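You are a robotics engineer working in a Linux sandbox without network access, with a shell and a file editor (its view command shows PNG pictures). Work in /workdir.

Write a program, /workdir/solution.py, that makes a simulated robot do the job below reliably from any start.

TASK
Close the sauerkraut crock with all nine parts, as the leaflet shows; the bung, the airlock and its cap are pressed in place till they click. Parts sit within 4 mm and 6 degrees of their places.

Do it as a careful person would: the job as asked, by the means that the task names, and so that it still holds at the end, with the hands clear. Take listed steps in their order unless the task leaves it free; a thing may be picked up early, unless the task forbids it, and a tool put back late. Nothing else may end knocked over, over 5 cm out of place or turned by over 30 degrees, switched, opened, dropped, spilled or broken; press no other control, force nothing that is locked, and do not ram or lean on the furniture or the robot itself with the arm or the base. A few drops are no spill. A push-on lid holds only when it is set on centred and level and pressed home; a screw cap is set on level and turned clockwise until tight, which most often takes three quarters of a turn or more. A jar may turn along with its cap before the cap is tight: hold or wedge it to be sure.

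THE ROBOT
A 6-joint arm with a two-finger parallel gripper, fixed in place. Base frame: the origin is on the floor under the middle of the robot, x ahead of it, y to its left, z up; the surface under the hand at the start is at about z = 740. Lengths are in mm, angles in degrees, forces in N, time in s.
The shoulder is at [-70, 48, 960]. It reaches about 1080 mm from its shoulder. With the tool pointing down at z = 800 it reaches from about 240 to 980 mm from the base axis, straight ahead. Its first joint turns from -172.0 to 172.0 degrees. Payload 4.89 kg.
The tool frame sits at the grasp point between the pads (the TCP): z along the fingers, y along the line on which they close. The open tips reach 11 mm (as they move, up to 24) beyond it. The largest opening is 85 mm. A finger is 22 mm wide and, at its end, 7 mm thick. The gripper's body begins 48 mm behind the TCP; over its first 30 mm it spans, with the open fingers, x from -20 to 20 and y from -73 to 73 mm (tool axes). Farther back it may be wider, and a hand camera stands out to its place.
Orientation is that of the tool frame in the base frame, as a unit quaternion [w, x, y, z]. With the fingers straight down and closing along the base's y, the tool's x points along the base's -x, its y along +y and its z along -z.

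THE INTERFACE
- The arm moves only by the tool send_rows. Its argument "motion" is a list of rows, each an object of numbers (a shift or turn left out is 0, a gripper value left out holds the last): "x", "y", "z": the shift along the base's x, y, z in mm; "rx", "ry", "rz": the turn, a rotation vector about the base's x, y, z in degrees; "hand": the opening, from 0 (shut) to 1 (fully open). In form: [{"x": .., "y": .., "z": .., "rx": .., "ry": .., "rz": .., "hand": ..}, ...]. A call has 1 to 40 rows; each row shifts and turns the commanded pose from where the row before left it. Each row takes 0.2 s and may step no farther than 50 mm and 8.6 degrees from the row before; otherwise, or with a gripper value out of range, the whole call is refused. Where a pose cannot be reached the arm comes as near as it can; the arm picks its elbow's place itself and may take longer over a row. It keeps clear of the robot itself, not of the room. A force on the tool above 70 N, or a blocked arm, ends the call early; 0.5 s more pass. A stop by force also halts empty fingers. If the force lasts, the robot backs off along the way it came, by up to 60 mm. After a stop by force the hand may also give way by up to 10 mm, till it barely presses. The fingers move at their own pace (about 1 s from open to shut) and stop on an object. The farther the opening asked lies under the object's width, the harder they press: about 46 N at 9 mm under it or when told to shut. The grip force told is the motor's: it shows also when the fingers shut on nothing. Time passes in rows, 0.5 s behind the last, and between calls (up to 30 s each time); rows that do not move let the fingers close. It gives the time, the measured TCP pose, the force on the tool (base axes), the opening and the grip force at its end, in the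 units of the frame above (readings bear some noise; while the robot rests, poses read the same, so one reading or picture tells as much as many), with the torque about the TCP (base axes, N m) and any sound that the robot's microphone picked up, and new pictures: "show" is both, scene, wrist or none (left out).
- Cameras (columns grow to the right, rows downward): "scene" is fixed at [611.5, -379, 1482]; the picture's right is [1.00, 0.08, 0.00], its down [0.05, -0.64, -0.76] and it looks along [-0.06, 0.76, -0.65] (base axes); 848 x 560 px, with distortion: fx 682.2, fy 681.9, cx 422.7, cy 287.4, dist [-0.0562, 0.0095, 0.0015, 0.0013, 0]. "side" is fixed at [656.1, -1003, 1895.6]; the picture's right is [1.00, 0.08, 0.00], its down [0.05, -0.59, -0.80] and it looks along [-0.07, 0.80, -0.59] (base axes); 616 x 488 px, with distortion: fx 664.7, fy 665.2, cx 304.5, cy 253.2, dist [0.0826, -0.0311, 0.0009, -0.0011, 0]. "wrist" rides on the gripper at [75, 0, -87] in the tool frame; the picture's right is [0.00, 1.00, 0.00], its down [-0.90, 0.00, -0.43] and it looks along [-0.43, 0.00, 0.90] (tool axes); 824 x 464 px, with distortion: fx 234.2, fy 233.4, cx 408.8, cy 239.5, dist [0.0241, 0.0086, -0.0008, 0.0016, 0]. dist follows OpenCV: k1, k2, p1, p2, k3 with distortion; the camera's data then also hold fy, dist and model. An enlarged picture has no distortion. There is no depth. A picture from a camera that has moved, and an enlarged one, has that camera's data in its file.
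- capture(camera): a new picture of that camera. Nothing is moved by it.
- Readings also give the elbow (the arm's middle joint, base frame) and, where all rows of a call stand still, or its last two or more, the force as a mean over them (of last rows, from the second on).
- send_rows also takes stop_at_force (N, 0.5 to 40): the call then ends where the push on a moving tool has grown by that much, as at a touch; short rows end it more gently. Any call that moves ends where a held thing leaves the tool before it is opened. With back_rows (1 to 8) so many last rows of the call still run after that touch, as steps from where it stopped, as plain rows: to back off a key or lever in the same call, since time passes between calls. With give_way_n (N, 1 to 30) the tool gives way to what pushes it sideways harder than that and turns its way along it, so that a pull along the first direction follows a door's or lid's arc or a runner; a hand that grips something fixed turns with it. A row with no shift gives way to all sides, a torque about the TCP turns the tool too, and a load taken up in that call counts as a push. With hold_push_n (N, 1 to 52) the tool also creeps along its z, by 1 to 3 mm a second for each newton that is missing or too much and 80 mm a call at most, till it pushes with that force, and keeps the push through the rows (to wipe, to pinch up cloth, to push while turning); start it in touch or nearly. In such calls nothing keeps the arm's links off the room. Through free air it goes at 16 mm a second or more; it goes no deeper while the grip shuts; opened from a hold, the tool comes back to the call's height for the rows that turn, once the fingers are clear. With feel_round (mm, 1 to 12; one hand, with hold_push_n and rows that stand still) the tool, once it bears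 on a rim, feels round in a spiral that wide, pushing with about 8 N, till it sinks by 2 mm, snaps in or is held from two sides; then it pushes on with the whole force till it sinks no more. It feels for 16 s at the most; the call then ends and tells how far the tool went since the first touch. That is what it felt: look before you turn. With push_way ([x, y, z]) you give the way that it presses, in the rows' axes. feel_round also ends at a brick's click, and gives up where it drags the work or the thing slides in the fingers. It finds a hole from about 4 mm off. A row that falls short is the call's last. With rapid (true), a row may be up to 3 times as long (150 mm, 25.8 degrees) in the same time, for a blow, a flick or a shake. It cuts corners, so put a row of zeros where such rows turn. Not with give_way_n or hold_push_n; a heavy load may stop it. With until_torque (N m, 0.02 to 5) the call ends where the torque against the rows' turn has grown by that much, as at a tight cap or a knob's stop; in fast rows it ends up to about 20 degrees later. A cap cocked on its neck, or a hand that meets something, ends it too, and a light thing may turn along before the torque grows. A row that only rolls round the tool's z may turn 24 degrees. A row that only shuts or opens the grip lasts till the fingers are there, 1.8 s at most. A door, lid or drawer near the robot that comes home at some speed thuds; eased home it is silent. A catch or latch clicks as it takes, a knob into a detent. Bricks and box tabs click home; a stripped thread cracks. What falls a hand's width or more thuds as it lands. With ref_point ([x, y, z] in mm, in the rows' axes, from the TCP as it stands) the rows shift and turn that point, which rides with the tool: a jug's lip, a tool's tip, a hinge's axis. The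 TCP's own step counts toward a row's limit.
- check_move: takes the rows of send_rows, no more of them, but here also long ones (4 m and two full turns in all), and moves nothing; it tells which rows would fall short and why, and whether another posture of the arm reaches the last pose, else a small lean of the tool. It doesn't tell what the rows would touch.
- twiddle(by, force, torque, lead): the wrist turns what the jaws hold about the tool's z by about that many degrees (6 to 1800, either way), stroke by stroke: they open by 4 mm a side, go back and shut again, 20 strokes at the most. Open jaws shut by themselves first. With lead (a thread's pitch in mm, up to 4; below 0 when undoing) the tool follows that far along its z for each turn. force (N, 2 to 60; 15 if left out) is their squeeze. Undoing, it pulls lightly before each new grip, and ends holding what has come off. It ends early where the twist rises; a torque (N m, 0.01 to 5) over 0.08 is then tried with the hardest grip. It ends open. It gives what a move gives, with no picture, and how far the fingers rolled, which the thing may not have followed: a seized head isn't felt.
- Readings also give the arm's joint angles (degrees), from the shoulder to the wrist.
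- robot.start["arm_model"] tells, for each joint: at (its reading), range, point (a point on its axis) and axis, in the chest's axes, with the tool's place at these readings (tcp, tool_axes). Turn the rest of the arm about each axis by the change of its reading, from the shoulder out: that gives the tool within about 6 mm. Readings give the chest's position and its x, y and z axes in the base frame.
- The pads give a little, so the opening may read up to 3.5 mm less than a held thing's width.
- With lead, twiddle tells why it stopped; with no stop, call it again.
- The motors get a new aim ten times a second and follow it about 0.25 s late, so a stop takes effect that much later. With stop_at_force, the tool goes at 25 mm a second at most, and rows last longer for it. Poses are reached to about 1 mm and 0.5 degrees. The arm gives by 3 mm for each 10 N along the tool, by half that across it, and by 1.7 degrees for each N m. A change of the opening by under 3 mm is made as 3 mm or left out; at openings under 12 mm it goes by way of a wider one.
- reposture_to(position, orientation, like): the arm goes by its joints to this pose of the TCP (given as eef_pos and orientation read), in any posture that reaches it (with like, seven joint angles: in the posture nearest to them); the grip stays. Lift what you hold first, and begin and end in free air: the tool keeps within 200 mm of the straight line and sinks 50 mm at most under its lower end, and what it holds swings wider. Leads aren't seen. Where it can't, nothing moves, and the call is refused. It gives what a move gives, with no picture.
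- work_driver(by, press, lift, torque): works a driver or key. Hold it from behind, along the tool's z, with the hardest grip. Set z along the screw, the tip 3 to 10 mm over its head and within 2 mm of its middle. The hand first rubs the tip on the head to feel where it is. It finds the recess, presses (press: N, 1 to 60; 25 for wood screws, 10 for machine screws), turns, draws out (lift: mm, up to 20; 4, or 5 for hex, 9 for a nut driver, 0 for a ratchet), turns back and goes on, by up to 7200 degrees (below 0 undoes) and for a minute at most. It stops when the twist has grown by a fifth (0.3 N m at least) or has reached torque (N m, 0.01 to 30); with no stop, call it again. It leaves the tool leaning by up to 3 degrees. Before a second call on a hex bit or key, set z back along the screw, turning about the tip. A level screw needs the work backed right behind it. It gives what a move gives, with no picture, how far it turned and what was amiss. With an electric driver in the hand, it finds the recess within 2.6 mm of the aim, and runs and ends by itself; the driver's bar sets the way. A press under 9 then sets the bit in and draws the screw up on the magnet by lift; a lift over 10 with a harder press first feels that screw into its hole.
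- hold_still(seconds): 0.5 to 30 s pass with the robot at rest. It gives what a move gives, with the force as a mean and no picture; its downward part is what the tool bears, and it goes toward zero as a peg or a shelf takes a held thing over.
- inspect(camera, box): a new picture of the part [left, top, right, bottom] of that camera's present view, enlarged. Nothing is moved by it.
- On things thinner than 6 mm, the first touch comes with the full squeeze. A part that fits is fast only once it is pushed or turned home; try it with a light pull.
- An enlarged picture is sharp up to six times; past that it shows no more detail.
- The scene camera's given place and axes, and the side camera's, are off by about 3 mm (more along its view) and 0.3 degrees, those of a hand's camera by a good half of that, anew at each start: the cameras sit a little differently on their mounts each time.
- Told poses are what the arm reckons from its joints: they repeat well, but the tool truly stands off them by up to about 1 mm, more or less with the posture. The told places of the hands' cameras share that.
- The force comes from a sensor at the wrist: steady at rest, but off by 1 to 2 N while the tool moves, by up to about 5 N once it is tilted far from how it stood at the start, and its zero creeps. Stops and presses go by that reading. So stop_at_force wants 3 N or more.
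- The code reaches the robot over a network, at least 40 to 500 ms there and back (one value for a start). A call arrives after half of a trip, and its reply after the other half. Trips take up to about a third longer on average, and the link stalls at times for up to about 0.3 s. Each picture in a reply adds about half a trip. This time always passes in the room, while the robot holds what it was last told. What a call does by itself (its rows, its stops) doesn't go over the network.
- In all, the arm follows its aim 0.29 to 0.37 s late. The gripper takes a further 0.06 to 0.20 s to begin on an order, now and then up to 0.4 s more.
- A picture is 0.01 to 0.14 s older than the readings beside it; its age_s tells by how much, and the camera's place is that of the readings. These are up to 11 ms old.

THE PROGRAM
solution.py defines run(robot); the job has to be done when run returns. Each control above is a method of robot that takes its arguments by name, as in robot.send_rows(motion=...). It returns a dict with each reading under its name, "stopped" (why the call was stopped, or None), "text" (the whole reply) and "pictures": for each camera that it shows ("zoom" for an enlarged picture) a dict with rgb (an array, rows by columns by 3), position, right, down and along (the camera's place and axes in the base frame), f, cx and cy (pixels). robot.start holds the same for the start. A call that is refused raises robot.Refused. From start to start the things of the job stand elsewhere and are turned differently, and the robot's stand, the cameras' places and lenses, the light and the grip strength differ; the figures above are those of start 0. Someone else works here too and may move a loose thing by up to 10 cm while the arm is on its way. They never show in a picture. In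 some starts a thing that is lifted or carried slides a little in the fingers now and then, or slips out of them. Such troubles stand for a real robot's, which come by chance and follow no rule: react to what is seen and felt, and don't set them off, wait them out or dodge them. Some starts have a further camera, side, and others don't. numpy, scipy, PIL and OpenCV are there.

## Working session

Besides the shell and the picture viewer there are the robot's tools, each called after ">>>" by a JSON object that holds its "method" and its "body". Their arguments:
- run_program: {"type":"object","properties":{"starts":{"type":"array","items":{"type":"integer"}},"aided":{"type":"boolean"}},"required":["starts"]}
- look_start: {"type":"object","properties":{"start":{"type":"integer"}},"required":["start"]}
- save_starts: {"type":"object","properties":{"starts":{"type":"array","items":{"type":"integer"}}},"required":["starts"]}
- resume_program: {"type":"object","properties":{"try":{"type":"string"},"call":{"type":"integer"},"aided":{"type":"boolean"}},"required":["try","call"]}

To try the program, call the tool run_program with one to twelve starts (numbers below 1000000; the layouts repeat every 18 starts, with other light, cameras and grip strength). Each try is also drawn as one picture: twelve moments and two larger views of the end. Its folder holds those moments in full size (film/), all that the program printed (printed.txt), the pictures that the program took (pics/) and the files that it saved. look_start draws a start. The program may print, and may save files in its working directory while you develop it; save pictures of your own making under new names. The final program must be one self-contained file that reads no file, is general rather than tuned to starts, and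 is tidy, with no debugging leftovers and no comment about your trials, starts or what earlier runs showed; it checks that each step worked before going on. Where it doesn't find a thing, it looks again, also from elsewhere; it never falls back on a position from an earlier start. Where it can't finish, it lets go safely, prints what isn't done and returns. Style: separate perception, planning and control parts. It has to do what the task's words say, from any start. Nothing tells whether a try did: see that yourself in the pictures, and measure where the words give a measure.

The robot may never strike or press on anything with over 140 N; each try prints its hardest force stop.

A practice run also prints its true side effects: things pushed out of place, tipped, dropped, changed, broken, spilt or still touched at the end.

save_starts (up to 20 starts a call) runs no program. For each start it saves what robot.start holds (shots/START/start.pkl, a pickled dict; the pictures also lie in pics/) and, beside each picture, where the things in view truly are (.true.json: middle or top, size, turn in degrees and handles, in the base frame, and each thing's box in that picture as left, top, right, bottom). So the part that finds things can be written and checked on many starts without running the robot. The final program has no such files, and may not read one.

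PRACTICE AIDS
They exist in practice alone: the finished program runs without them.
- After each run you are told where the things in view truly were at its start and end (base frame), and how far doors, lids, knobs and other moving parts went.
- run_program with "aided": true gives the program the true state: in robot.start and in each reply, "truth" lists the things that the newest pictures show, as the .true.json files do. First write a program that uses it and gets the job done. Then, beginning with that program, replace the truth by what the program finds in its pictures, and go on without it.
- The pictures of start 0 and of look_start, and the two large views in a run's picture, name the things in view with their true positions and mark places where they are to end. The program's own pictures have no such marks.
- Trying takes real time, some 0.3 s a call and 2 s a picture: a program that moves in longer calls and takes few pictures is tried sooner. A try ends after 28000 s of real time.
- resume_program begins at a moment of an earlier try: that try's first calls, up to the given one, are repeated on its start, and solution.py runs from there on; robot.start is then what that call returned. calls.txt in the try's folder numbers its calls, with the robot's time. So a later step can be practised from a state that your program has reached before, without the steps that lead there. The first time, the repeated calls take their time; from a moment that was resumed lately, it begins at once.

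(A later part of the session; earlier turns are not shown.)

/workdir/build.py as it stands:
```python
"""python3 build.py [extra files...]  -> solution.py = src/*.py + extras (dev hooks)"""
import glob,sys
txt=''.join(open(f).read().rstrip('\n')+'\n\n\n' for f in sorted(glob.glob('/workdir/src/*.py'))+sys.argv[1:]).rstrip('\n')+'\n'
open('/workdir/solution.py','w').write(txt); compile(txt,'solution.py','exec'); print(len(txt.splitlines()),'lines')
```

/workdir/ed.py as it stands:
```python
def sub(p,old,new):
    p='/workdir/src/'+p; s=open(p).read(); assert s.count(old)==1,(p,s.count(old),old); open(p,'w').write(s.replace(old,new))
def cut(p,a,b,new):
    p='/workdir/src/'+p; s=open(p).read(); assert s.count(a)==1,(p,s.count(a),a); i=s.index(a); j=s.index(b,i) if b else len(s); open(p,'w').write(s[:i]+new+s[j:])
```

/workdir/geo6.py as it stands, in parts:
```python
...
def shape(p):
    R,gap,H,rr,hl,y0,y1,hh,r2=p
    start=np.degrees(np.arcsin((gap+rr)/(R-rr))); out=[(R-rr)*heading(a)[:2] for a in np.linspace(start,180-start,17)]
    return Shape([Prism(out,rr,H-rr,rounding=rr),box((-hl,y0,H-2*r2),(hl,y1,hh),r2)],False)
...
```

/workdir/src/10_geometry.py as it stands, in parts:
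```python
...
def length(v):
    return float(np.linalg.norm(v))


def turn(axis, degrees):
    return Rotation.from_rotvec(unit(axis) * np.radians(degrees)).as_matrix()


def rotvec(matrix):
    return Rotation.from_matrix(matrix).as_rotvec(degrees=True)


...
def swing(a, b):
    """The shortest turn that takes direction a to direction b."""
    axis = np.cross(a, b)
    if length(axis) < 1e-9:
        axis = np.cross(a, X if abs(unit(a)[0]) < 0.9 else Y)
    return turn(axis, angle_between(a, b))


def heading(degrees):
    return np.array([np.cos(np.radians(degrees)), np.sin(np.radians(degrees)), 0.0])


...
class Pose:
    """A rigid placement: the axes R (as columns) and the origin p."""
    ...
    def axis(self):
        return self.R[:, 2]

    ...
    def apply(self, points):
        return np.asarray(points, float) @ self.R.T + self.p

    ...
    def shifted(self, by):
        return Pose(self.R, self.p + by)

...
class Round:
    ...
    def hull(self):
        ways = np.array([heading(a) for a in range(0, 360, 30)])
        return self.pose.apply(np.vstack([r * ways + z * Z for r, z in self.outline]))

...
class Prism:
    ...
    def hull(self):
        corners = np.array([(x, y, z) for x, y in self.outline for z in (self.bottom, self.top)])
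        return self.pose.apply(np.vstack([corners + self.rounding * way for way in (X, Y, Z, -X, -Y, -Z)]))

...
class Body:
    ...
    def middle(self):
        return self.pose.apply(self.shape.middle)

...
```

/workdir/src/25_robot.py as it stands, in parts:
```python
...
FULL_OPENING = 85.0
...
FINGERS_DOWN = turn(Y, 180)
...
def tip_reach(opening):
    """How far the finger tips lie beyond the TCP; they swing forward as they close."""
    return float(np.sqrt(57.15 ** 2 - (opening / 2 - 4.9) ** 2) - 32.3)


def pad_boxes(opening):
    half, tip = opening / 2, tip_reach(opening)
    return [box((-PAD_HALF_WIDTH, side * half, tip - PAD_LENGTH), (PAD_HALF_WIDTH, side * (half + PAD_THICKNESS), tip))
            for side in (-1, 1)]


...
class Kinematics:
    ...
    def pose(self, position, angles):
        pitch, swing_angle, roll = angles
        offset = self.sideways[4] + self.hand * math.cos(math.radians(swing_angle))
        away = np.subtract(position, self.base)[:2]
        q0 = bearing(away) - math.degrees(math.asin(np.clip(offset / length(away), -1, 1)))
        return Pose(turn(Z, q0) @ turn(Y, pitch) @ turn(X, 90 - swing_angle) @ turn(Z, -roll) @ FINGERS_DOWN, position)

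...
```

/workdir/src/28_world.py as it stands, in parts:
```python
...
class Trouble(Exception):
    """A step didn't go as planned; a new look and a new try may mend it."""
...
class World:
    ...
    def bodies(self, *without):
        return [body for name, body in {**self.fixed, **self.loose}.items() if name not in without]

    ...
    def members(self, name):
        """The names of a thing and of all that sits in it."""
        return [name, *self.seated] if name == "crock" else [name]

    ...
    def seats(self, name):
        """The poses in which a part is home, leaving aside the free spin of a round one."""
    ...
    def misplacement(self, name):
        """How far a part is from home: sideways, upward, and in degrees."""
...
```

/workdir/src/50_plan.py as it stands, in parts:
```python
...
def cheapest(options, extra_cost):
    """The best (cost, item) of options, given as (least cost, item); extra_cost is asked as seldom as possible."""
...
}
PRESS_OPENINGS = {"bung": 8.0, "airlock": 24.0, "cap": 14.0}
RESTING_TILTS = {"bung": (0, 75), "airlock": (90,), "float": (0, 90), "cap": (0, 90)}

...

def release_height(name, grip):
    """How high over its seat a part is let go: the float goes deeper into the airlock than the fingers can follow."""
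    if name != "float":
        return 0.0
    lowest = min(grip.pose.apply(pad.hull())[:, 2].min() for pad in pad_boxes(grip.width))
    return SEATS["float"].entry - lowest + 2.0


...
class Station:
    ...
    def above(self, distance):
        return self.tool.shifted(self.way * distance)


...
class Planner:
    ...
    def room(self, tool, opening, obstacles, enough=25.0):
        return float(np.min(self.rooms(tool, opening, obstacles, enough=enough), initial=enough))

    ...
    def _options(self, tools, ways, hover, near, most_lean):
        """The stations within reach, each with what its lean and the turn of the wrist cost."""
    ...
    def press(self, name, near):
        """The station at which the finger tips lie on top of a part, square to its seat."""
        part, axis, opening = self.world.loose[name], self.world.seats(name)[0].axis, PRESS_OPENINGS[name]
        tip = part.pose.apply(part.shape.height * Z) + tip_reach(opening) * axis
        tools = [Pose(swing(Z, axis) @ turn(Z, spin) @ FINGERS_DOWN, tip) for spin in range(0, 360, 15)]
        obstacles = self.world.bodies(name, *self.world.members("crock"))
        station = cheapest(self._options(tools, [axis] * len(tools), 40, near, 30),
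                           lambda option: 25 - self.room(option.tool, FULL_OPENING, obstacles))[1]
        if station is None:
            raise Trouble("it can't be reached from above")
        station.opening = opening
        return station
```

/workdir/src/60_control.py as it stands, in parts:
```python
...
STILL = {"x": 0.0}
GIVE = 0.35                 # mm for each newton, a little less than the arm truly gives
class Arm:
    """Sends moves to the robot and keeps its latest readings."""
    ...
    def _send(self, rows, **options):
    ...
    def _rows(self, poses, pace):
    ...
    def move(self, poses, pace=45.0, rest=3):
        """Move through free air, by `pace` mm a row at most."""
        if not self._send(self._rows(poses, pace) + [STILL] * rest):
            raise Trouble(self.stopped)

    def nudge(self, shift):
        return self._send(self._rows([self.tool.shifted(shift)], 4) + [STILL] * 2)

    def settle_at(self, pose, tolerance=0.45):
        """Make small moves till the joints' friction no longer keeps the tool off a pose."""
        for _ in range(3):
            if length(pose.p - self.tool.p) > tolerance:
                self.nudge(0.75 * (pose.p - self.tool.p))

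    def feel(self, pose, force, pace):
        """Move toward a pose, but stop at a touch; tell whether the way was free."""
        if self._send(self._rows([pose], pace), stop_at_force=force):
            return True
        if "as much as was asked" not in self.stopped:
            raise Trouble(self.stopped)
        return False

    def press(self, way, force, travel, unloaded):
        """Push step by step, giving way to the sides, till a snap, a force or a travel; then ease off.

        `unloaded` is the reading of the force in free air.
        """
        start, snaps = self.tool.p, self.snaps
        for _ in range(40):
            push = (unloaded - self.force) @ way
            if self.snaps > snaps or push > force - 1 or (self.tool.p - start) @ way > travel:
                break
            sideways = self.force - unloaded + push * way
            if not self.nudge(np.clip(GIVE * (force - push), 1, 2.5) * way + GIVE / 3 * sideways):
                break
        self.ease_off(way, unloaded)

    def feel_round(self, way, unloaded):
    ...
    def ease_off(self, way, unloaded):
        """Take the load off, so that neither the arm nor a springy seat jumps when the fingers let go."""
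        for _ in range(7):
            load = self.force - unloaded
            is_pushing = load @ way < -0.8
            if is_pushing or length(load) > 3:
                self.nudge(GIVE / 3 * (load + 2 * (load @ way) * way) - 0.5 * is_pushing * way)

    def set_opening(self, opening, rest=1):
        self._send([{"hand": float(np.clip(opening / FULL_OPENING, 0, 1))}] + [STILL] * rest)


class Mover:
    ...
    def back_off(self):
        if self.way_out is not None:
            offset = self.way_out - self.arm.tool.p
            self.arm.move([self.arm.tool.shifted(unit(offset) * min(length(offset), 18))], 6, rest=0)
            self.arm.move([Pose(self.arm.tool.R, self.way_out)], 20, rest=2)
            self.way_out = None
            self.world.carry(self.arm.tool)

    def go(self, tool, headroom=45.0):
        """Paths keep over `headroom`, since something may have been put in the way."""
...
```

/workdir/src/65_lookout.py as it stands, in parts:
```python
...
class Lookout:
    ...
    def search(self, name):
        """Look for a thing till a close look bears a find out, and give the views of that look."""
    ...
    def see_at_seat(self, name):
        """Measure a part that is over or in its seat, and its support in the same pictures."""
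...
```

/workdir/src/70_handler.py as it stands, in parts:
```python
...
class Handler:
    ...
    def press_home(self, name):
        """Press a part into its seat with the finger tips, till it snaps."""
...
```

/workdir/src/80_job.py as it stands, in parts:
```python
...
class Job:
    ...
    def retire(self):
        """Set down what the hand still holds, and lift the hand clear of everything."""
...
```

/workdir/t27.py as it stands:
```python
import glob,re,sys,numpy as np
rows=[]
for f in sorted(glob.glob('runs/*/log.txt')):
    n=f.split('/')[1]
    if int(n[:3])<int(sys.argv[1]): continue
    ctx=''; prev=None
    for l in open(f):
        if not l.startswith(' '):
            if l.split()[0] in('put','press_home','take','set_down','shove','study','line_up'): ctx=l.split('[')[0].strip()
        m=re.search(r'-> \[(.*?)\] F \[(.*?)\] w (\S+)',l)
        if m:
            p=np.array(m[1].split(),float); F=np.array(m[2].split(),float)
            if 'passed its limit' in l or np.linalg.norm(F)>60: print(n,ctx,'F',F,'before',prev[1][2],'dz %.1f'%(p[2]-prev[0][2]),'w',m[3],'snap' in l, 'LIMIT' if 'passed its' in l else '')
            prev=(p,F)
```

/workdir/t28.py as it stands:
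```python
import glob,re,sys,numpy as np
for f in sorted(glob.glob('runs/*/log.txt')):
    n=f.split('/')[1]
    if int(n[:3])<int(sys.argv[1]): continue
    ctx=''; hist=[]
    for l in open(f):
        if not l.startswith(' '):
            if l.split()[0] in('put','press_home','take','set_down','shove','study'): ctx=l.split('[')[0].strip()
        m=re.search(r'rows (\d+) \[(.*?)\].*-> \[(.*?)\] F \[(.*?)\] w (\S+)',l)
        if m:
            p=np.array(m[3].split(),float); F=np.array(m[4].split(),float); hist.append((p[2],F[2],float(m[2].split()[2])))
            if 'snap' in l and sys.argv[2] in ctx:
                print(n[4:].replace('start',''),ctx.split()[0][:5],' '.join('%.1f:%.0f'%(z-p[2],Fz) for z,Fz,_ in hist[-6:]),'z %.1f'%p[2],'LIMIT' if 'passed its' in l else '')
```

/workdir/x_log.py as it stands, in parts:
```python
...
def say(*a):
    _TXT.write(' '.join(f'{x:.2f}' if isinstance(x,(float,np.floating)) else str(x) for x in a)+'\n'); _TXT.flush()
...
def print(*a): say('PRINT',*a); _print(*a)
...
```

```bash
cd /workdir; awk '/^put bung/,/^install airlock/' runs/041_start106/log.txt | cut -c1-190; sed -n 1,60p src/20_shapes.py
```

```text
put bung [call 189, cpu 93]
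line_up bung [call 189, cpu 93]
   #190 t361.1 rows 16 [ 50.6 245.8 120.7]   -> [482.1 498.2 958.2] F [ 0.7 -0.4  0.7] w 24.80 14.90  
see_at_seat bung [call 190, cpu 93]
  fit72 fit_body other v [73, 74] 0.67 [0.76, 0.57] mid [484.7 498.9 821.8] tilt 0.3 yaw 46.7 moved [ 0.6 -0.4 -0.3] 0.4deg
  fit73 fit_body lid v [73, 74] 0.67 [0.74, 0.6] mid [482.7 498.5 874.5] tilt 0.2 yaw -14.0 moved [-0.  -0.   0.1] 0.1deg
  fit74 fit_body bung v [73, 74] 0.71 [0.75, 0.66] mid [482.2 498.2 932.7] tilt 0.4 yaw 1.4 moved [-0.   0.   0.6] 0.8deg
   #193 t363.9 rows 4 [  0.7   0.5 -19.7]   -> [482.3 499.9 937.9] F [ 0.5 -0.2  1.5] w 28.30 32.50  
   #194 t365.3 rows 3 [ 0.4 -0.9  0.5]   -> [483.2 498.6 939. ] F [0.5 0.1 0.9] w 28.80 35.50  
   #195 t366.8 rows 3 [-0.3  0.1 -0.4]   -> [483.3 498.6 937.8] F [0.4 0.2 1. ] w 28.80 35.50  
   #196 t368.3 rows 3 [-0.3  0.1  0.5]   -> [482.2 498.7 938.5] F [0.3 0.  0.6] w 28.80 34.80  
   #197 t371.7 rows 27 [  0.6  -0.1 -26. ]  {'stop_at_force': 4} -> [482.9 499.3 928.5] F [1.6 0.6 1.8] w 28.80 36.10 TOUCH 
   #198 t373.2 rows 3 [ 0.2  0.1 -2.5]   -> [482.9 499.1 928.2] F [1.5 2.1 4.4] w 28.80 35.00  
   #199 t374.6 rows 3 [ 0.1  0.2 -2.5]   -> [482.8 499.3 926.7] F [0.4 0.1 7.8] w 28.80 35.20  
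   #200 t376.1 rows 3 [ 0.  -0.  -2.5]   -> [482.8 499.2 925.9] F [-0.5 -1.1 12.3] w 28.80 35.70  
   #201 t377.6 rows 3 [-0.1 -0.1 -2.5]   -> [482.8 499.3 923.6] F [-0.3  0.8 11.8] w 28.80 35.20  
   #202 t379.2 rows 4 [-0.1  0.1  4.4]   -> [482.8 499.4 923.6] F [ 0.7 -0.2  4. ] w 28.80 34.70  
   #203 t380.7 rows 3 [ 0.  -0.   1.7]   -> [482.8 498.7 923.7] F [ 1.2  1.8 -0. ] w 28.80 35.50  
   #204 t382.1 rows 2 [0. 0. 0.] hand 39.0  -> [482.8 498.7 923.7] F [ 0.6 -0.2  1. ] w 39.30 0.00  
   #205 t383.8 rows 4 [ 0.   0.1 18. ]   -> [482.7 498.7 942.4] F [0.6 0.  0. ] w 39.30 0.10  
   #206 t385.7 rows 5 [ 0.1  0.2 49.1]   -> [482.7 498.7 992.1] F [ 0.2 -0.1  0.9] w 39.30 0.00  
   #207 t387.5 rows 2 [0. 0. 0.] hand 85.0  -> [482.7 498.8 992.1] F [0.3 0.1 0.8] w 85.30 0.00  
secure bung [call 207, cpu 94]
see_at_seat bung [call 207, cpu 94]
  fit75 fit_body other v [75, 76] 0.70 [0.73, 0.68] mid [484.4 498.5 822.1] tilt 0.3 yaw 46.8 moved [-0.3 -0.3  0.3] 0.3deg
  fit76 fit_body lid v [75, 76] 0.73 [0.72, 0.75] mid [482.5 498.  874.8] tilt 0.1 yaw -13.8 moved [-0.   0.   0.1] 0.1deg
  fit77 fit_body bung v [75, 76] 0.73 [0.76, 0.7] mid [482.5 498.2 898.6] tilt 0.3 yaw 1.4 moved [-0.3 -0.4  0.5] 0.7deg
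  fit78 fit_body bung v [75, 76] 0.73 [0.76, 0.7] mid [482.5 498.2 898.6] tilt 0.2 yaw 1.4 moved [0. 0. 0.] 0.1deg
   => bung True [0.2 5.3 0.1]
press_home bung [call 209, cpu 95]
   #210 t390.7 rows 6 [ -0.   -0.6 -26.6]   -> [482.8 498.5 964.7] F [0.5 0.1 1.1] w 85.30 0.10  
   #211 t393.0 rows 2 [0. 0. 0.] hand 8.0  -> [482.8 498.5 964.7] F [ 0.4 -0.1  1.4] w 8.00 0.00  
   #212 t394.7 rows 4 [ -0.2  -0.3 -21.2]   -> [482.6 498.  943.5] F [0.7 0.1 1.4] w 8.00 0.10  
   #213 t398.1 rows 15 [ -0.    0.2 -14. ]  {'stop_at_force': 4} -> [482.3 498.  935.2] F [0.7 0.  1.7] w 8.40 0.00 TOUCH 
   #214 t399.6 rows 3 [-0.  -0.  -2.5]   -> [482.4 498.1 935.2] F [-0.2 -0.7  5.4] w 8.40 0.90  
   #215 t401.0 rows 3 [-0.1 -0.1 -2.5]   -> [482.5 498.1 935.1] F [-1.2 -1.7 11.6] w 8.40 0.60  
   #216 t402.5 rows 3 [-0.2 -0.2 -2.5]   -> [482.6 498.1 935. ] F [-1.9 -2.3 15.7] w 8.40 0.60  
   #217 t403.9 rows 3 [-0.3 -0.3 -2.5]   -> [482.4 497.9 934.4] F [-0.1 -0.4 20.4] w 8.40 0.90  
   #218 t405.4 rows 3 [-0.1 -0.1 -2.5]   -> [482.4 497.8 934.1] F [-0.1 -0.5 23. ] w 8.40 0.40  
   #219 t406.9 rows 3 [-0.1 -0.1 -2.5]   -> [482.3 498.  933.6] F [-1.1 -1.3 28.4] w 8.40 0.50  
   #220 t408.3 rows 3 [-0.2 -0.2 -2.5]   -> [482.3 498.1 933.1] F [-1.9 -1.9 32.5] w 8.40 0.40  
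   #221 t409.4 rows 3 [-0.3 -0.2 -2.5]   -> [482.6 498.7 929.8] F [-55.9 -28.2 199.2] w 8.40 0.50 stopped in row 3: the force on the tool passed its limit at 70 N (the readings are from afte
   #222 t414.3 rows 20 [-6.5 -3.3 69.7]   -> [475.9 494.5 999.2] F [ 0.4 -0.2  0.9] w 8.00 0.00  
   #223 t415.8 rows 3 [  4.9   2.6 -17.1]   -> [480.1 497.3 982.1] F [0.6 0.  1.4] w 8.00 0.10  
   #224 t417.2 rows 3 [ 2.6  0.9 -6.6]   -> [482.4 497.9 975.7] F [ 0.1 -0.3  1.4] w 8.00 0.10  
   #225 t419.5 rows 2 [0. 0. 0.] hand 85.0  -> [483.  498.1 975.9] F [ 0.3 -0.4  1.4] w 84.80 0.00  
see_at_seat bung [call 225, cpu 95]
  fit79 fit_body other v [77, 78] 0.71 [0.75, 0.68] mid [484.5 498.4 822.2] tilt 0.2 yaw 46.9 moved [ 0.1 -0.1  0. ] 0.1deg
  fit80 fit_body lid v [77, 78] 0.74 [0.74, 0.73] mid [482.6 498.  874.9] tilt 0.1 yaw -13.7 moved [-0. -0.  0.] 0.0deg
  fit81 fit_body bung v [77, 78] 0.70 [0.69, 0.7] mid [482.7 498.1 893. ] tilt 0.7 yaw 1.4 moved [ 0.2 -0.1 -5.6] 0.6deg
  fit82 fit_body bung v [77, 78] 0.70 [0.69, 0.7] mid [482.8 498.1 892.9] tilt 0.4 yaw 1.4 moved [ 0.1 -0.  -0.1] 0.3deg
   => bung True [ 0.2 -0.5  0.3]
install airlock [call 227, cpu 95]
# ======================================================================================
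# Shapes of the things
# ======================================================================================

def _crock_handles():
    corners = [(72, -22.5, 70.5), (85.5, -15, 70.5), (85.5, 15, 70.5), (72, 22.5, 70.5)]
    return [rod(np.multiply(a, (side, 1, 1)), np.multiply(b, (side, 1, 1)), 4.8)
            for side in (-1, 1) for a, b in zip(corners, corners[1:])]


def _half_moon(radius, gap):
    start = np.degrees(np.arcsin(gap / radius))
    return [radius * heading(a)[:2] for a in np.linspace(start, 180 - start, 17)]


def _rounded_rectangle(half_length, half_width, radius):
    return [np.multiply((half_length - radius, half_width - radius), np.sign(heading(corner + 45)[:2]))
            + radius * heading(corner + a)[:2] for corner in (0, 90, 180, 270) for a in (0, 30, 60, 90)]


MAT_LENGTH, MAT_WIDTH, MAT_HEIGHT = 840.0, 280.0, 12.0
LEAFLET_WIDTH, LEAFLET_LEAN = 420.0, 27.0
CROCK_BODY = Round([(0, 0), (71.3, 0), (71.3, 90), (80, 90), (80, 103.2), (79.2, 104), (75.3, 104), (74.5, 103.2),
                    (74.5, 100), (64.8, 100), (64, 99.2), (64, 55), (0, 55)], faint=(1, 2, 11))
SHAPES = {
    "crock": Shape([CROCK_BODY] + _crock_handles(), round_about_z=False),
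    "bowl": Shape([CROCK_BODY]),
    "handles": Shape(_crock_handles(), round_about_z=False),
    "plate": Shape([Round([(0, 0), (60.3, 0), (61.5, 1.2), (61.5, 4.8), (60.3, 6), (8, 6), (8, 34), (6, 36),
                           (0, 36)])]),
    "weight": Shape([Prism(_half_moon(59, 12), 2, 16, rounding=2), box((-17.5, 26.6, 13.6), (17.5, 37.9, 34), 2.2)],
                    round_about_z=False),
    "seal": Shape([Round([(65.3, 0.3), (73.5, 0.3), (73.5, 10.2), (72.7, 11), (66.1, 11), (65.3, 10.2)])]),
    "lid": Shape([Round([(10.4, 0), (63.5, 0), (63.5, 7), (77.2, 7), (78, 7.8), (78, 16.2), (77.2, 17), (22, 17),
                         (22, 36.2), (21.2, 37), (11.5, 37), (10.4, 35.9)])]),
    "bung": Shape([Round([(4.7, 0), (8.3, 0), (10, 1.8), (10, 12), (14.2, 12), (15, 12.8), (15, 23.2), (14.2, 24),
                          (5.9, 24), (4.7, 22.8)])]),
    "airlock": Shape([Round([(0, 0), (3.2, 0), (4.2, 1), (4.2, 20), (17.2, 20), (18, 20.8), (18, 68), (15, 68),
                             (15, 24), (4.4, 24), (4.4, 57), (3.2, 58.2), (0, 58.2)])]),
    "float": Shape([Round([(7.5, 0), (9.8, 0), (10.5, 0.7), (10.5, 30.7), (10.5, 33.3), (9.8, 34), (0, 34), (0, 31),
                           (7.5, 31)])]),
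    "cap": Shape([Round([(18.5, 0), (21, 0), (21.5, 0.5), (21.5, 7.5), (21.5, 11.2), (20.7, 12), (0, 12), (0, 7.5),
                         (18.5, 7.5)])]),
    "holder": Shape([Round([(5, 0), (16, 0), (16, 15.2), (15.2, 16), (6, 16), (5, 15)])]),
    "mat": Shape([Prism(_rounded_rectangle(MAT_LENGTH / 2, MAT_WIDTH / 2, 20), 0, MAT_HEIGHT)], round_about_z=False),
    "sheet": Shape([box((-LEAFLET_WIDTH / 2, 0, -0.2), (LEAFLET_WIDTH / 2, 297, 0))], round_about_z=False),
    "leaflet": Shape([Prism([(-5, 0), (190, 0), (140, 268), (130, 268)], -LEAFLET_WIDTH / 2 - 6, LEAFLET_WIDTH / 2 + 6,
                            Pose(np.column_stack([Y, Z, X])))], round_about_z=False),
}
```

```bash
cd /workdir; cat > x_e.py <<'E'
RESUME=('041_start106',227)
def edge_pose(J,axes,opening,target,which=None):
    pts=np.vstack([p.hull() for i,p in enumerate(pad_boxes(opening)) if which in(None,i)])@axes.T
    low=pts[pts[:,2]<pts[:,2].min()+0.2].mean(axis=0)
    return Pose(axes,target-low)
def experiment(J):
    W,arm=J.world,J.arm; b=W.loose['bung']; top=b.pose.apply(24*Z)
    for tag,pitch,roll,opening,which,off in [('flat2',0,0,8,None,0),('pitch30',30,0,8,None,0),('one60',0,0,60,0,0),('roll20',0,20,0,None,0),('corner',30,15,0,None,9),('roll45',0,45,0,None,0),('roll30 open40',0,30,40,None,0),('one75 roll-10',0,-10,75,None,0)]:
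        opts=[]
        for spin in range(0,360,15):
            axes=turn(Z,spin)@turn(X,roll)@turn(Y,pitch)@FINGERS_DOWN
            opts.append(edge_pose(J,axes,opening,top+off*heading(spin),which))
        obs=W.bodies('bung')
        st=cheapest(J.planner._options(opts,[Z]*len(opts),40,arm.tool,70),lambda o:25-J.planner.room(o.tool,opening,obs))[1]
        say('VARIANT',tag,'room',J.planner.room(st.tool,opening,obs))
        J.mover.go(st.above(45)); arm.set_opening(opening); J.mover.way_out=st.above(45).p
        arm.move([st.above(8)],8,rest=1); arm.settle_at(st.above(8)); un=arm.force
        arm.feel(st.above(-6),4,1); rec=[]
        for i in range(12):
            arm.nudge(-2.5*Z); rec.append((arm.tool.p[2],(arm.force-un)[2],arm.opening,length(rotvec(arm.tool.R@st.tool.R.T))))
            if rec[-1][1]>36: break
        rec=np.array(rec); k=np.polyfit(rec[:,1],rec[:,0],1)[0]
        print(tag,'mm/40N %.2f'%(-40*k),'z',np.round(rec[:,0]-st.tool.p[2],1),'F',np.round(rec[-1,1]),'w',rec[0,2],rec[-1,2],'rot %.1f'%rec[-1,3])
        arm.ease_off(-Z,un); J.mover.back_off()
    J.retire()
E
python3 build.py x_log.py x_resume.py x_e.py
```

```text
2519 lines
```

>>> {"method": "resume_program", "body": {"try": "041_start106", "call": 227}}

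```text
start 106: the program ran to its end; ended at 709 s after 167 calls; force stops 1, the hardest at 70 N; side effects: none; picture: runs/042_start106/film.png
truly, at the start (base frame, mm): sauerkraut crock middle [483.0, 499.0, 804.0], turned -132.0 degrees; press plate middle [409.0, 663.0, 770.0], turned -45.0 degrees; half-moon weight middle [297.0, 430.0, 763.0], turned 78.0 degrees; half-moon weight middle [331.0, 791.0, 769.0], turned -45.0 degrees; crock seal middle [192.0, 614.0, 757.0], turned 91.0 degrees; crock lid middle [778.0, 417.0, 768.0], turned -108.0 degrees; airlock float middle [721.0, 128.0, 769.0], turned -147.0 degrees; rubber bung middle [514.0, 217.0, 752.0], turned 57.0 degrees; airlock middle [582.0, 70.0, 758.0], turned 77.0 degrees; airlock cap middle [681.0, 85.0, 755.0], turned 44.0 degrees
truly, at the end (base frame, mm): sauerkraut crock middle [484.0, 500.0, 804.0], turned -132.0 degrees; press plate middle [484.0, 500.0, 825.0], turned -21.0 degrees; half-moon weight middle [456.0, 524.0, 830.0], turned 48.0 degrees; half-moon weight middle [510.0, 475.0, 830.0], turned -132.0 degrees; crock seal middle [484.0, 500.0, 857.0], turned 41.0 degrees; crock lid middle [484.0, 500.0, 874.0], turned -17.0 degrees; airlock float middle [721.0, 128.0, 769.0], turned -147.0 degrees; rubber bung middle [484.0, 500.0, 893.0], turned 76.0 degrees; airlock middle [582.0, 70.0, 758.0], turned 77.0 degrees; airlock cap middle [680.0, 85.0, 754.0], turned 45.0 degrees
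flat2 mm/40N 0.14 z [-0.2 -0.2 -0.2 -0.2 -0.3 -0.3 -0.3 -0.3] F 42.0 w 7.6 8.0 rot 0.4
pitch30 mm/40N 0.24 z [-0.3 -0.3 -0.4 -0.4 -0.4 -0.5] F 37.0 w 7.6 7.6 rot 0.2
one60 mm/40N -11.79 z [ -0.   -0.8  -1.1  -1.6  -2.   -2.8  -3.4  -4.5  -6.  -21.6 -25.1 -27.5] F 5.0 w 60.9 64.0 rot 0.2
roll20 mm/40N 0.30 z [-1.1 -1.1 -1.2 -1.3 -1.3 -1.3 -1.3] F 36.0 w 0.0 0.0 rot 1.2
corner mm/40N 0.56 z [-1.3 -1.5 -1.5 -1.7 -1.7 -1.8 -1.8] F 41.0 w 0.0 0.0 rot 0.2
roll45 mm/40N 0.13 z [-2.3 -2.3 -2.3 -2.3 -2.4 -2.4] F 40.0 w 0.0 0.0 rot 0.4
roll30 open40 mm/40N -251.15 z [ -2.3  -3.8  -7.   -8.9 -11.2 -15.  -17.6 -19.4 -22.2 -25.2 -27.1 -29.9] F 4.0 w 39.9 42.8 rot 0.5
one75 roll-10 mm/40N -42.24 z [ -0.5  -1.1  -2.2  -2.8  -4.   -5.4 -15.6 -18.4 -21.5 -23.9 -25.9 -27.9] F 6.0 w 75.6 77.9 rot 0.2
```

```bash
cd /workdir; awk '/VARIANT one60/,/VARIANT roll20/' runs/042_start106/log.txt | cut -c1-150; awk '/VARIANT one75/,0' runs/042_start106/log.txt | cut -c1-150 | head -16
```

```text
VARIANT one60 room 10.50
   #32 t478.2 rows 10 [-19.1  28.3  -8.6]   -> [466.3 527.  969. ] F [ 0.8 -0.   0.9] w 7.60 0.00  
   #33 t480.2 rows 2 [0. 0. 0.] hand 60.0  -> [466.3 527.  969. ] F [ 0.8 -0.1  0.9] w 60.50 0.00  
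   #34 t482.3 rows 6 [ -0.1   0.  -37.1]   -> [467.  526.8 931.9] F [0.5 0.  2.1] w 60.50 0.10  
   #35 t483.7 rows 3 [-0.6  0.2  0. ]   -> [466.2 527.1 931.9] F [1.1 0.2 1.5] w 60.50 0.00  
   #36 t486.7 rows 14 [ -0.   -0.1 -14. ]  {'stop_at_force': 4} -> [466.5 527.4 924.2] F [ 0.5 -0.2  2.4] w 60.50 0.10 TOUCH 
   #37 t488.2 rows 3 [ 0.   0.  -2.5]   -> [466.5 527.4 923.9] F [-0.4 -0.5  6.5] w 60.90 0.40  
   #38 t489.7 rows 3 [ 0.   0.  -2.5]   -> [466.6 526.9 923.1] F [-0.9 -1.9 10.8] w 61.10 3.50  
   #39 t491.1 rows 3 [ 0.   0.  -2.5]   -> [466.5 527.1 922.8] F [-0.7 -3.4 15.3] w 61.50 4.70  
   #40 t492.6 rows 3 [ 0.   0.  -2.5]   -> [467.2 525.5 922.3] F [-0.9 -5.3 19. ] w 61.90 6.90  
   #41 t494.1 rows 3 [ 0.   0.  -2.5]   -> [467.3 525.5 921.9] F [-1.1 -7.9 23.5] w 62.40 8.90  
   #42 t495.5 rows 3 [ 0.   0.  -2.5]   -> [468.1 524.9 921.1] F [ -1.6 -10.7  27.9] w 62.80 11.70  
   #43 t497.0 rows 3 [ 0.   0.  -2.5]   -> [468.4 524.2 920.5] F [  0.7 -12.2  30.7] w 63.60 14.10  
   #44 t499.1 rows 3 [ 0.   0.  -2.5]   -> [469.7 522.4 919.4] F [  2.9 -15.8  33.5] w 64.00 16.50  
   #45 t500.5 rows 3 [ 0.   0.  -2.5]   -> [470.5 521.  917.9] F [  3.1 -21.1  37.1] w 65.10 20.30  
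   #46 t502.0 rows 3 [ 0.   0.  -2.5]   -> [468.2 526.  902.3] F [  4.5 -14.4  25. ] w 63.60 4.00  
   #47 t503.5 rows 3 [ 0.   0.  -2.5]   -> [467.5 527.  898.8] F [ 1.3 -2.3  7.1] w 63.60 2.20  
   #48 t504.9 rows 3 [ 0.   0.  -2.5]   -> [467.6 526.4 896.4] F [ 2.  -2.1  6.8] w 64.00 3.20  
PRINT one60 mm/40N -11.79 z [ -0.   -0.8  -1.1  -1.6  -2.   -2.8  -3.4  -4.5  -6.  -21.6 -25.1 -27.5] F 5.00 w 60.90 64.00 rot 0.2
   #49 t506.4 rows 3 [ 0.1 -0.3  2.4]   -> [467.2 527.2 898.4] F [ 1.7 -0.8  5.8] w 63.60 2.00  
   #50 t507.9 rows 3 [ 0.1 -0.1  2. ]   -> [466.8 527.7 900.3] F [1.6 1.8 5. ] w 63.20 0.10  
   #51 t509.3 rows 3 [0.1 0.2 1.7]   -> [466.3 528.3 901.7] F [-0.7  1.8  4.5] w 62.80 0.00  
   #52 t510.8 rows 3 [-0.2  0.2  1.6]   -> [466.1 528.2 902.9] F [-0.2  3.   3.9] w 62.80 0.00  
   #53 t512.2 rows 3 [-0.2  0.3  1.3]   -> [465.8 528.3 903.9] F [-0.1  3.   3.4] w 62.80 0.00  
   #54 t513.7 rows 3 [-0.1  0.3  1.2]   -> [465.5 528.8 905. ] F [-1.4  2.1  3.4] w 62.40 0.00  
   #55 t515.2 rows 3 [-0.3  0.2  1.2]   -> [465.4 528.9 905.9] F [-0.4  2.9  2.7] w 62.40 0.10  
   #56 t516.6 rows 3 [ 0.2 -0.5 18. ]   -> [465.9 527.7 923.7] F [0.4 0.1 0.8] w 60.90 0.50  
   #57 t518.5 rows 5 [ 0.3 -0.7 45.2]   -> [466.9 526.7 968.7] F [0.1 0.1 0.8] w 60.50 0.20  
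VARIANT roll20 room 10.52
VARIANT one75 roll-10 room 10.53
   #138 t660.9 rows 12 [ 47.5  26.5 -11.2]   -> [519.2 518.8 972.5] F [-0.  -0.4  1.2] w 40.30 0.00  
   #139 t662.7 rows 2 [0. 0. 0.] hand 75.0  -> [519.2 518.8 972.4] F [-0.3 -0.5  1.2] w 75.20 0.10  
   #140 t664.8 rows 6 [ -0.5  -0.1 -37.4]   -> [518.9 518.5 934.6] F [0.2 0.1 1.5] w 75.20 0.10  
   #141 t666.3 rows 3 [-0.2  0.1  0.3]   -> [518.9 518.6 934.7] F [0.4 0.  1.4] w 75.20 0.10  
   #142 t669.5 rows 14 [ -0.2   0.1 -13.7]  {'stop_at_force': 4} -> [519.1 518.7 926.8] F [0.9 0.3 2. ] w 75.20 0.00 TOUCH 
   #143 t671.0 rows 3 [ 0.   0.  -2.5]   -> [518.3 518.4 926.5] F [-0.5 -0.6  6.2] w 75.60 2.00  
   #144 t672.4 rows 3 [ 0.   0.  -2.5]   -> [518.  518.1 925.9] F [-1.8 -2.4  9.8] w 76.00 4.10  
   #145 t673.9 rows 3 [ 0.   0.  -2.5]   -> [517.4 517.9 924.8] F [-3.9 -4.  13.8] w 76.90 7.10  
   #146 t675.3 rows 3 [ 0.   0.  -2.5]   -> [516.1 517.2 924.2] F [-5.7 -5.7 16.2] w 77.30 8.80  
   #147 t676.8 rows 3 [ 0.   0.  -2.5]   -> [515.5 516.8 923. ] F [-9.1 -7.1 20.5] w 77.90 12.30  
   #148 t678.9 rows 3 [ 0.   0.  -2.5]   -> [515.2 516.7 921.6] F [-11.6  -8.8  22.8] w 78.30 13.50  
   #149 t680.4 rows 3 [ 0.   0.  -2.5]   -> [518.  518.6 911.4] F [-6.  -4.4 12.7] w 77.70 4.00  
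   #150 t681.8 rows 3 [ 0.   0.  -2.5]   -> [517.9 518.2 908.6] F [-3.8 -1.6  7.4] w 77.70 3.70  
   #151 t683.3 rows 3 [ 0.   0.  -2.5]   -> [518.1 518.3 905.5] F [-3.2 -1.9  6.7] w 77.90 3.60  
   #152 t684.8 rows 3 [ 0.   0.  -2.5]   -> [518.3 518.4 903.1] F [-2.  -1.2  5.5] w 77.90 2.20  
```

```bash
cd /workdir; python3 t27.py 9 | awk '$1<"018"'; python3 t28.py 9 bung | grep put | head -30
```

```text
Traceback (most recent call last):
  File "/workdir/t27.py", line 9, in <module>
    if l.split()[0] in('put','press_home','take','set_down','shove','study','line_up'): ctx=l.split('[')[0].strip()
       ~~~~~~~~~^^^
IndexError: list index out of range
Traceback (most recent call last):
  File "/workdir/t28.py", line 8, in <module>
    if l.split()[0] in('put','press_home','take','set_down','shove','study'): ctx=l.split('[')[0].strip()
       ~~~~~~~~~^^^
IndexError: list index out of range
```

```bash
cd /workdir; sed -i "s/if not l.startswith(' '):/if not l.startswith(' ') and l.strip():/" t27.py t28.py; python3 t27.py 9 | awk '$1<"018"'; python3 t28.py 9 bung | grep put | head -30
```

```text
013_start15 press_home bung F [-0.3 -1.9  3.7] before 36.4 dz -4.0 w 7.20 True LIMIT
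015_start26 line_up bung F [-12.1  -6.3  46.7] before 27.1 dz -3.7 w 28.80 True LIMIT
1 put 17.8:0 16.6:-0 16.6:-0 16.7:-0 11.8:1 0.0:24 z 916.8 
18 put 8.9:3 7.6:5 5.6:6 4.9:10 4.0:14 0.0:11 z 913.9 
20 put 8.5:4 5.9:6 5.2:9 4.6:12 4.1:16 0.0:13 z 920.1 
23 put 7.9:10 5.9:11 5.5:16 4.9:20 4.4:24 0.0:20 z 918.6 
24 put 8.0:8 5.9:9 5.4:13 4.6:18 4.2:21 0.0:17 z 918.1 
25 put 8.1:7 5.9:7 5.6:12 5.0:16 4.0:20 0.0:16 z 916.3 
26 put 6.9:12 6.8:16 6.3:21 5.0:24 3.7:27 0.0:47 z 913.0 LIMIT
43 put 8.4:5 5.4:6 4.9:10 4.5:13 4.1:16 0.0:13 z 916.4 
```

```bash
cd /workdir; cat > x_e.py <<'E'
RESUME=('041_start106',227)
def experiment(J):
    W,arm=J.world,J.arm; b=W.loose['bung']
    tip=b.pose.apply(17*Z)+tip_reach(30)*Z
    opts=[Pose(turn(Z,s)@FINGERS_DOWN,tip) for s in range(0,360,15)]
    st=cheapest(J.planner._options(opts,[Z]*len(opts),40,arm.tool,70),lambda o:0)[1]
    J.mover.go(st.above(30))
    for ask in (29,27,25,22,15):
        arm.set_opening(39); arm.move([st.tool],8); arm.settle_at(st.tool); un=arm.force
        arm.set_opening(ask,rest=2); rec=[]; z0=arm.tool.p[2]; w,g=arm.opening,arm.squeeze
        for i in range(18):
            arm.nudge(-2.0*Z); rec.append((arm.tool.p[2]-z0,(arm.force-un)[2]))
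            if rec[-1][1]>58 or rec[-1][0]<-3.2: break
        print(ask,'w',w,'grip',g,arm.squeeze,' '.join('%.1f:%.0f'%r for r in rec))
        arm.ease_off(-Z,un); arm.set_opening(39); arm.move([st.above(3)],8)
    arm.move([st.above(40)],8)
    J.retire()
E
python3 build.py x_log.py x_resume.py x_e.py
```

```text
2511 lines
```

>>> {"method": "resume_program", "body": {"try": "041_start106", "call": 227}}

```text
start 106: the program ran to its end; ended at 558 s after 84 calls; force stops 0; side effects: none; picture: runs/043_start106/film.png
truly, at the start (base frame, mm): sauerkraut crock middle [483.0, 499.0, 804.0], turned -132.0 degrees; press plate middle [409.0, 663.0, 770.0], turned -45.0 degrees; half-moon weight middle [297.0, 430.0, 763.0], turned 78.0 degrees; half-moon weight middle [331.0, 791.0, 769.0], turned -45.0 degrees; crock seal middle [192.0, 614.0, 757.0], turned 91.0 degrees; crock lid middle [778.0, 417.0, 768.0], turned -108.0 degrees; airlock float middle [721.0, 128.0, 769.0], turned -147.0 degrees; rubber bung middle [514.0, 217.0, 752.0], turned 57.0 degrees; airlock middle [582.0, 70.0, 758.0], turned 77.0 degrees; airlock cap middle [681.0, 85.0, 755.0], turned 44.0 degrees
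truly, at the end (base frame, mm): sauerkraut crock middle [483.0, 499.0, 804.0], turned -132.0 degrees; crock seal middle [483.0, 499.0, 857.0], turned 41.0 degrees; crock lid middle [483.0, 498.0, 874.0], turned -17.0 degrees; airlock float middle [721.0, 128.0, 769.0], turned -147.0 degrees; rubber bung middle [483.0, 498.0, 893.0], turned 76.0 degrees; airlock middle [582.0, 70.0, 758.0], turned 77.0 degrees; airlock cap middle [680.0, 85.0, 754.0], turned 44.0 degrees
29 w 29.2 grip 0.8 2.0 -1.2:2 -4.2:2
27 w 29.2 grip 8.2 8.3 0.0:4 0.0:8 -2.4:8 -4.9:8
25 w 29.2 grip 20.7 20.5 0.0:4 0.0:9 -0.1:13 -0.9:15 -2.1:17 -4.2:17
22 w 28.8 grip 32.4 32.5 0.0:4 -0.1:8 -0.1:13 -0.1:17 -0.1:21 -0.8:24 -2.8:24 -4.4:25
15 w 28.8 grip 55.0 54.8 0.0:4 0.0:8 0.0:13 -0.1:17 -0.1:21 -0.1:25 -0.1:29 -0.2:33 -0.2:37 -1.6:39 -2.8:39 -5.2:39
```

```bash
cd /workdir; awk '/VARIANT corner/,/VARIANT roll45/' runs/042_start106/log.txt | cut -c1-130 | sed -n 5,13p; cp -r src src_bak1; python3 - <<'E'
from ed import *
sub('50_plan.py','''PRESS_OPENINGS = {"bung": 8.0, "airlock": 24.0, "cap": 14.0}
''','')
sub('50_plan.py','''def release_height(name, grip):''','''def touch(opening, roll=0, pitch=0, aside=0):
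    """The opening and the tool's pose at which the finger tips bear on a level top, `aside` from its middle."""
    axes = turn(X, roll) @ turn(Y, pitch) @ FINGERS_DOWN
    tips = np.vstack([pad.hull() for pad in pad_boxes(opening)]) @ axes.T
    return opening, Pose(axes, aside * X - tips[tips[:, 2] < tips[:, 2].min() + 0.1].mean(axis=0))


# The bung jumps home by some millimetres, and the arm with it. One corner of a pad cushions that jolt.
PRESSES = {"bung": touch(0, roll=15, pitch=20, aside=9.5), "airlock": touch(24), "cap": touch(14)}


def release_height(name, grip):''')
cut('50_plan.py','''        """The station at which the finger tips lie on top of a part, square to its seat."""''','''        if station is None:
            raise Trouble("it can't be reached from above")''','''        """The station at which the finger tips lie on top of a part, ready to push it along its seat's axis."""
        part, axis, (opening, pose) = self.world.loose[name], self.world.seats(name)[0].axis, PRESSES[name]
        top = part.pose.apply(part.shape.height * Z)
        tools = [Pose(swing(Z, axis) @ turn(Z, spin), top) @ pose for spin in range(0, 360, 15)]
        obstacles = self.world.bodies(name, *self.world.members("crock"))
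        station = cheapest(self._options(tools, [axis] * len(tools), 40, near, 45),
                           lambda option: 25 - self.room(option.tool, FULL_OPENING, obstacles))[1]
''')
sub('60_control.py','''            if not self.nudge(np.clip(GIVE * (force - push), 1, 2.5) * way + GIVE / 3 * sideways):
                break
''','''            if not self.nudge(np.clip(GIVE * (force - push), 1, 2.5) * way + GIVE / 3 * sideways):
                self._send([STILL] * 2)     # for a steady reading of the force
                break
''')
E
for r in 041_start106 041_start113 033_start103 033_start101 030_start116 041_start107 031_start89; do grep "^press_home bung" runs/$r/log.txt | sed "s/^/$r /"; grep -B12 "^press_home bung" runs/$r/log.txt | grep "#" | tail -1 | cut -c1-20; done
cat > x_e.py <<'E'
_nudge=Arm.nudge
Arm.nudge=lambda self,shift: self._send(self._rows([self.tool.shifted(shift)], 4) + [STILL] * 7)
CASES=[('041_start106',209),('041_start113',None),('033_start103',None),('033_start101',None),('030_start116',None),('041_start107',None)]
_resumed=resumed
def resumed(robot):
    global RESUME
    best=None
    for run_,_ in CASES:
        L=open(f'/workdir/runs/{run_}/log.txt').read(); import re
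        call=int(re.search(r'press_home bung \[call (\d+)',L)[1]); t=float(open(f'/workdir/runs/{run_}/calls.txt').read().split('\n')[call-1].split()[1])
        if best is None or abs(t-robot.start['time'])<best[0]: best=(abs(t-robot.start['time']),(run_,call))
    RESUME=best[1]; return _resumed(robot)
def experiment(J):
    J.handler.press_home('bung'); print(RESUME,'snaps',J.arm.snaps)
    J.lookout.see_at_seat('bung'); print(np.round(J.world.misplacement('bung'),1))
E
python3 build.py x_log.py x_resume.py x_e.py
```

```text
   #78 t556.8 rows 3 [-0.5  0.  -0.3]   -> [491.9 506.2 940. ] F [0.9 0.2 1.4] w 0.00 40.30  
   #79 t558.3 rows 3 [-0.4  0.   0.5]   -> [491.1 506.4 941.1] F [0.8 0.2 1.1] w 0.00 40.90  
   #80 t559.7 rows 3 [ 0.2 -0.1 -0.4]   -> [491.2 506.4 940.1] F [0.8 0.3 1. ] w 0.00 40.40  
   #81 t562.8 rows 14 [  0.2  -0.2 -13.5]  {'stop_at_force': 4} -> [490.8 505.9 931.3] F [0.7 0.2 1.4] w 0.00 40.70 TOUCH 
   #82 t564.2 rows 3 [ 0.   0.  -2.5]   -> [490.8 505.9 931.3] F [ 0.1 -0.2  5.8] w 0.00 41.10  
   #83 t565.7 rows 3 [ 0.   0.  -2.5]   -> [490.8 505.9 931.1] F [-0.8 -0.8 13. ] w 0.00 40.90  
   #84 t567.1 rows 3 [ 0.   0.  -2.5]   -> [490.9 505.9 931.1] F [-1.5 -1.2 18. ] w 0.00 41.00  
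   #85 t568.6 rows 3 [ 0.   0.  -2.5]   -> [490.9 505.9 930.9] F [-2.4 -1.7 24.9] w 0.00 40.10  
   #86 t570.1 rows 3 [ 0.   0.  -2.5]   -> [491.  505.9 930.9] F [-3.1 -2.  30. ] w 0.00 40.20  
041_start106 press_home bung [call 209, cpu 95]
   #207 t387.5 rows 
041_start113 press_home bung [call 232, cpu 97]
   #230 t418.6 rows 
033_start103 press_home bung [call 196, cpu 93]
   #194 t346.8 rows 
033_start101 press_home bung [call 219, cpu 117]
   #217 t437.3 rows 
030_start116 press_home bung [call 191, cpu 72]
   #189 t383.8 rows 
041_start107 press_home bung [call 194, cpu 76]
   #192 t352.1 rows 
031_start89 press_home bung [call 208, cpu 102]
   #206 t346.8 rows 
2520 lines
```

>>> {"method": "resume_program", "body": {"try": "041_start106", "call": 209}}

```text
start 106: the program ran to its end; ended at 461 s after 33 calls; force stops 0; side effects: none; picture: runs/044_start106/film.png
truly, at the start (base frame, mm): sauerkraut crock middle [483.0, 499.0, 804.0], turned -132.0 degrees; press plate middle [409.0, 663.0, 770.0], turned -45.0 degrees; half-moon weight middle [297.0, 430.0, 763.0], turned 78.0 degrees; half-moon weight middle [331.0, 791.0, 769.0], turned -45.0 degrees; crock seal middle [192.0, 614.0, 757.0], turned 91.0 degrees; crock lid middle [778.0, 417.0, 768.0], turned -108.0 degrees; airlock float middle [721.0, 128.0, 769.0], turned -147.0 degrees; rubber bung middle [514.0, 217.0, 752.0], turned 57.0 degrees; airlock middle [582.0, 70.0, 758.0], turned 77.0 degrees; airlock cap middle [681.0, 85.0, 755.0], turned 44.0 degrees
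truly, at the end (base frame, mm): sauerkraut crock middle [483.0, 498.0, 804.0], turned -132.0 degrees; press plate middle [483.0, 498.0, 825.0], turned -21.0 degrees; half-moon weight middle [456.0, 522.0, 830.0], turned 48.0 degrees; half-moon weight middle [509.0, 474.0, 830.0], turned -132.0 degrees; crock seal middle [482.0, 499.0, 857.0], turned 41.0 degrees; crock lid middle [482.0, 497.0, 874.0], turned -16.0 degrees; airlock float middle [720.0, 128.0, 769.0], turned -147.0 degrees; rubber bung middle [483.0, 500.0, 899.0], turned 58.0 degrees; airlock middle [582.0, 70.0, 758.0], turned 77.0 degrees; airlock cap middle [680.0, 85.0, 754.0], turned 44.0 degrees; green work board middle [509.0, 467.0, 754.0], turned -45.0 degrees; crock leaflet middle [544.0, 771.0, 873.0], turned -45.0 degrees
('041_start106', 209) snaps 0
[1.  4.9 0.2]
```

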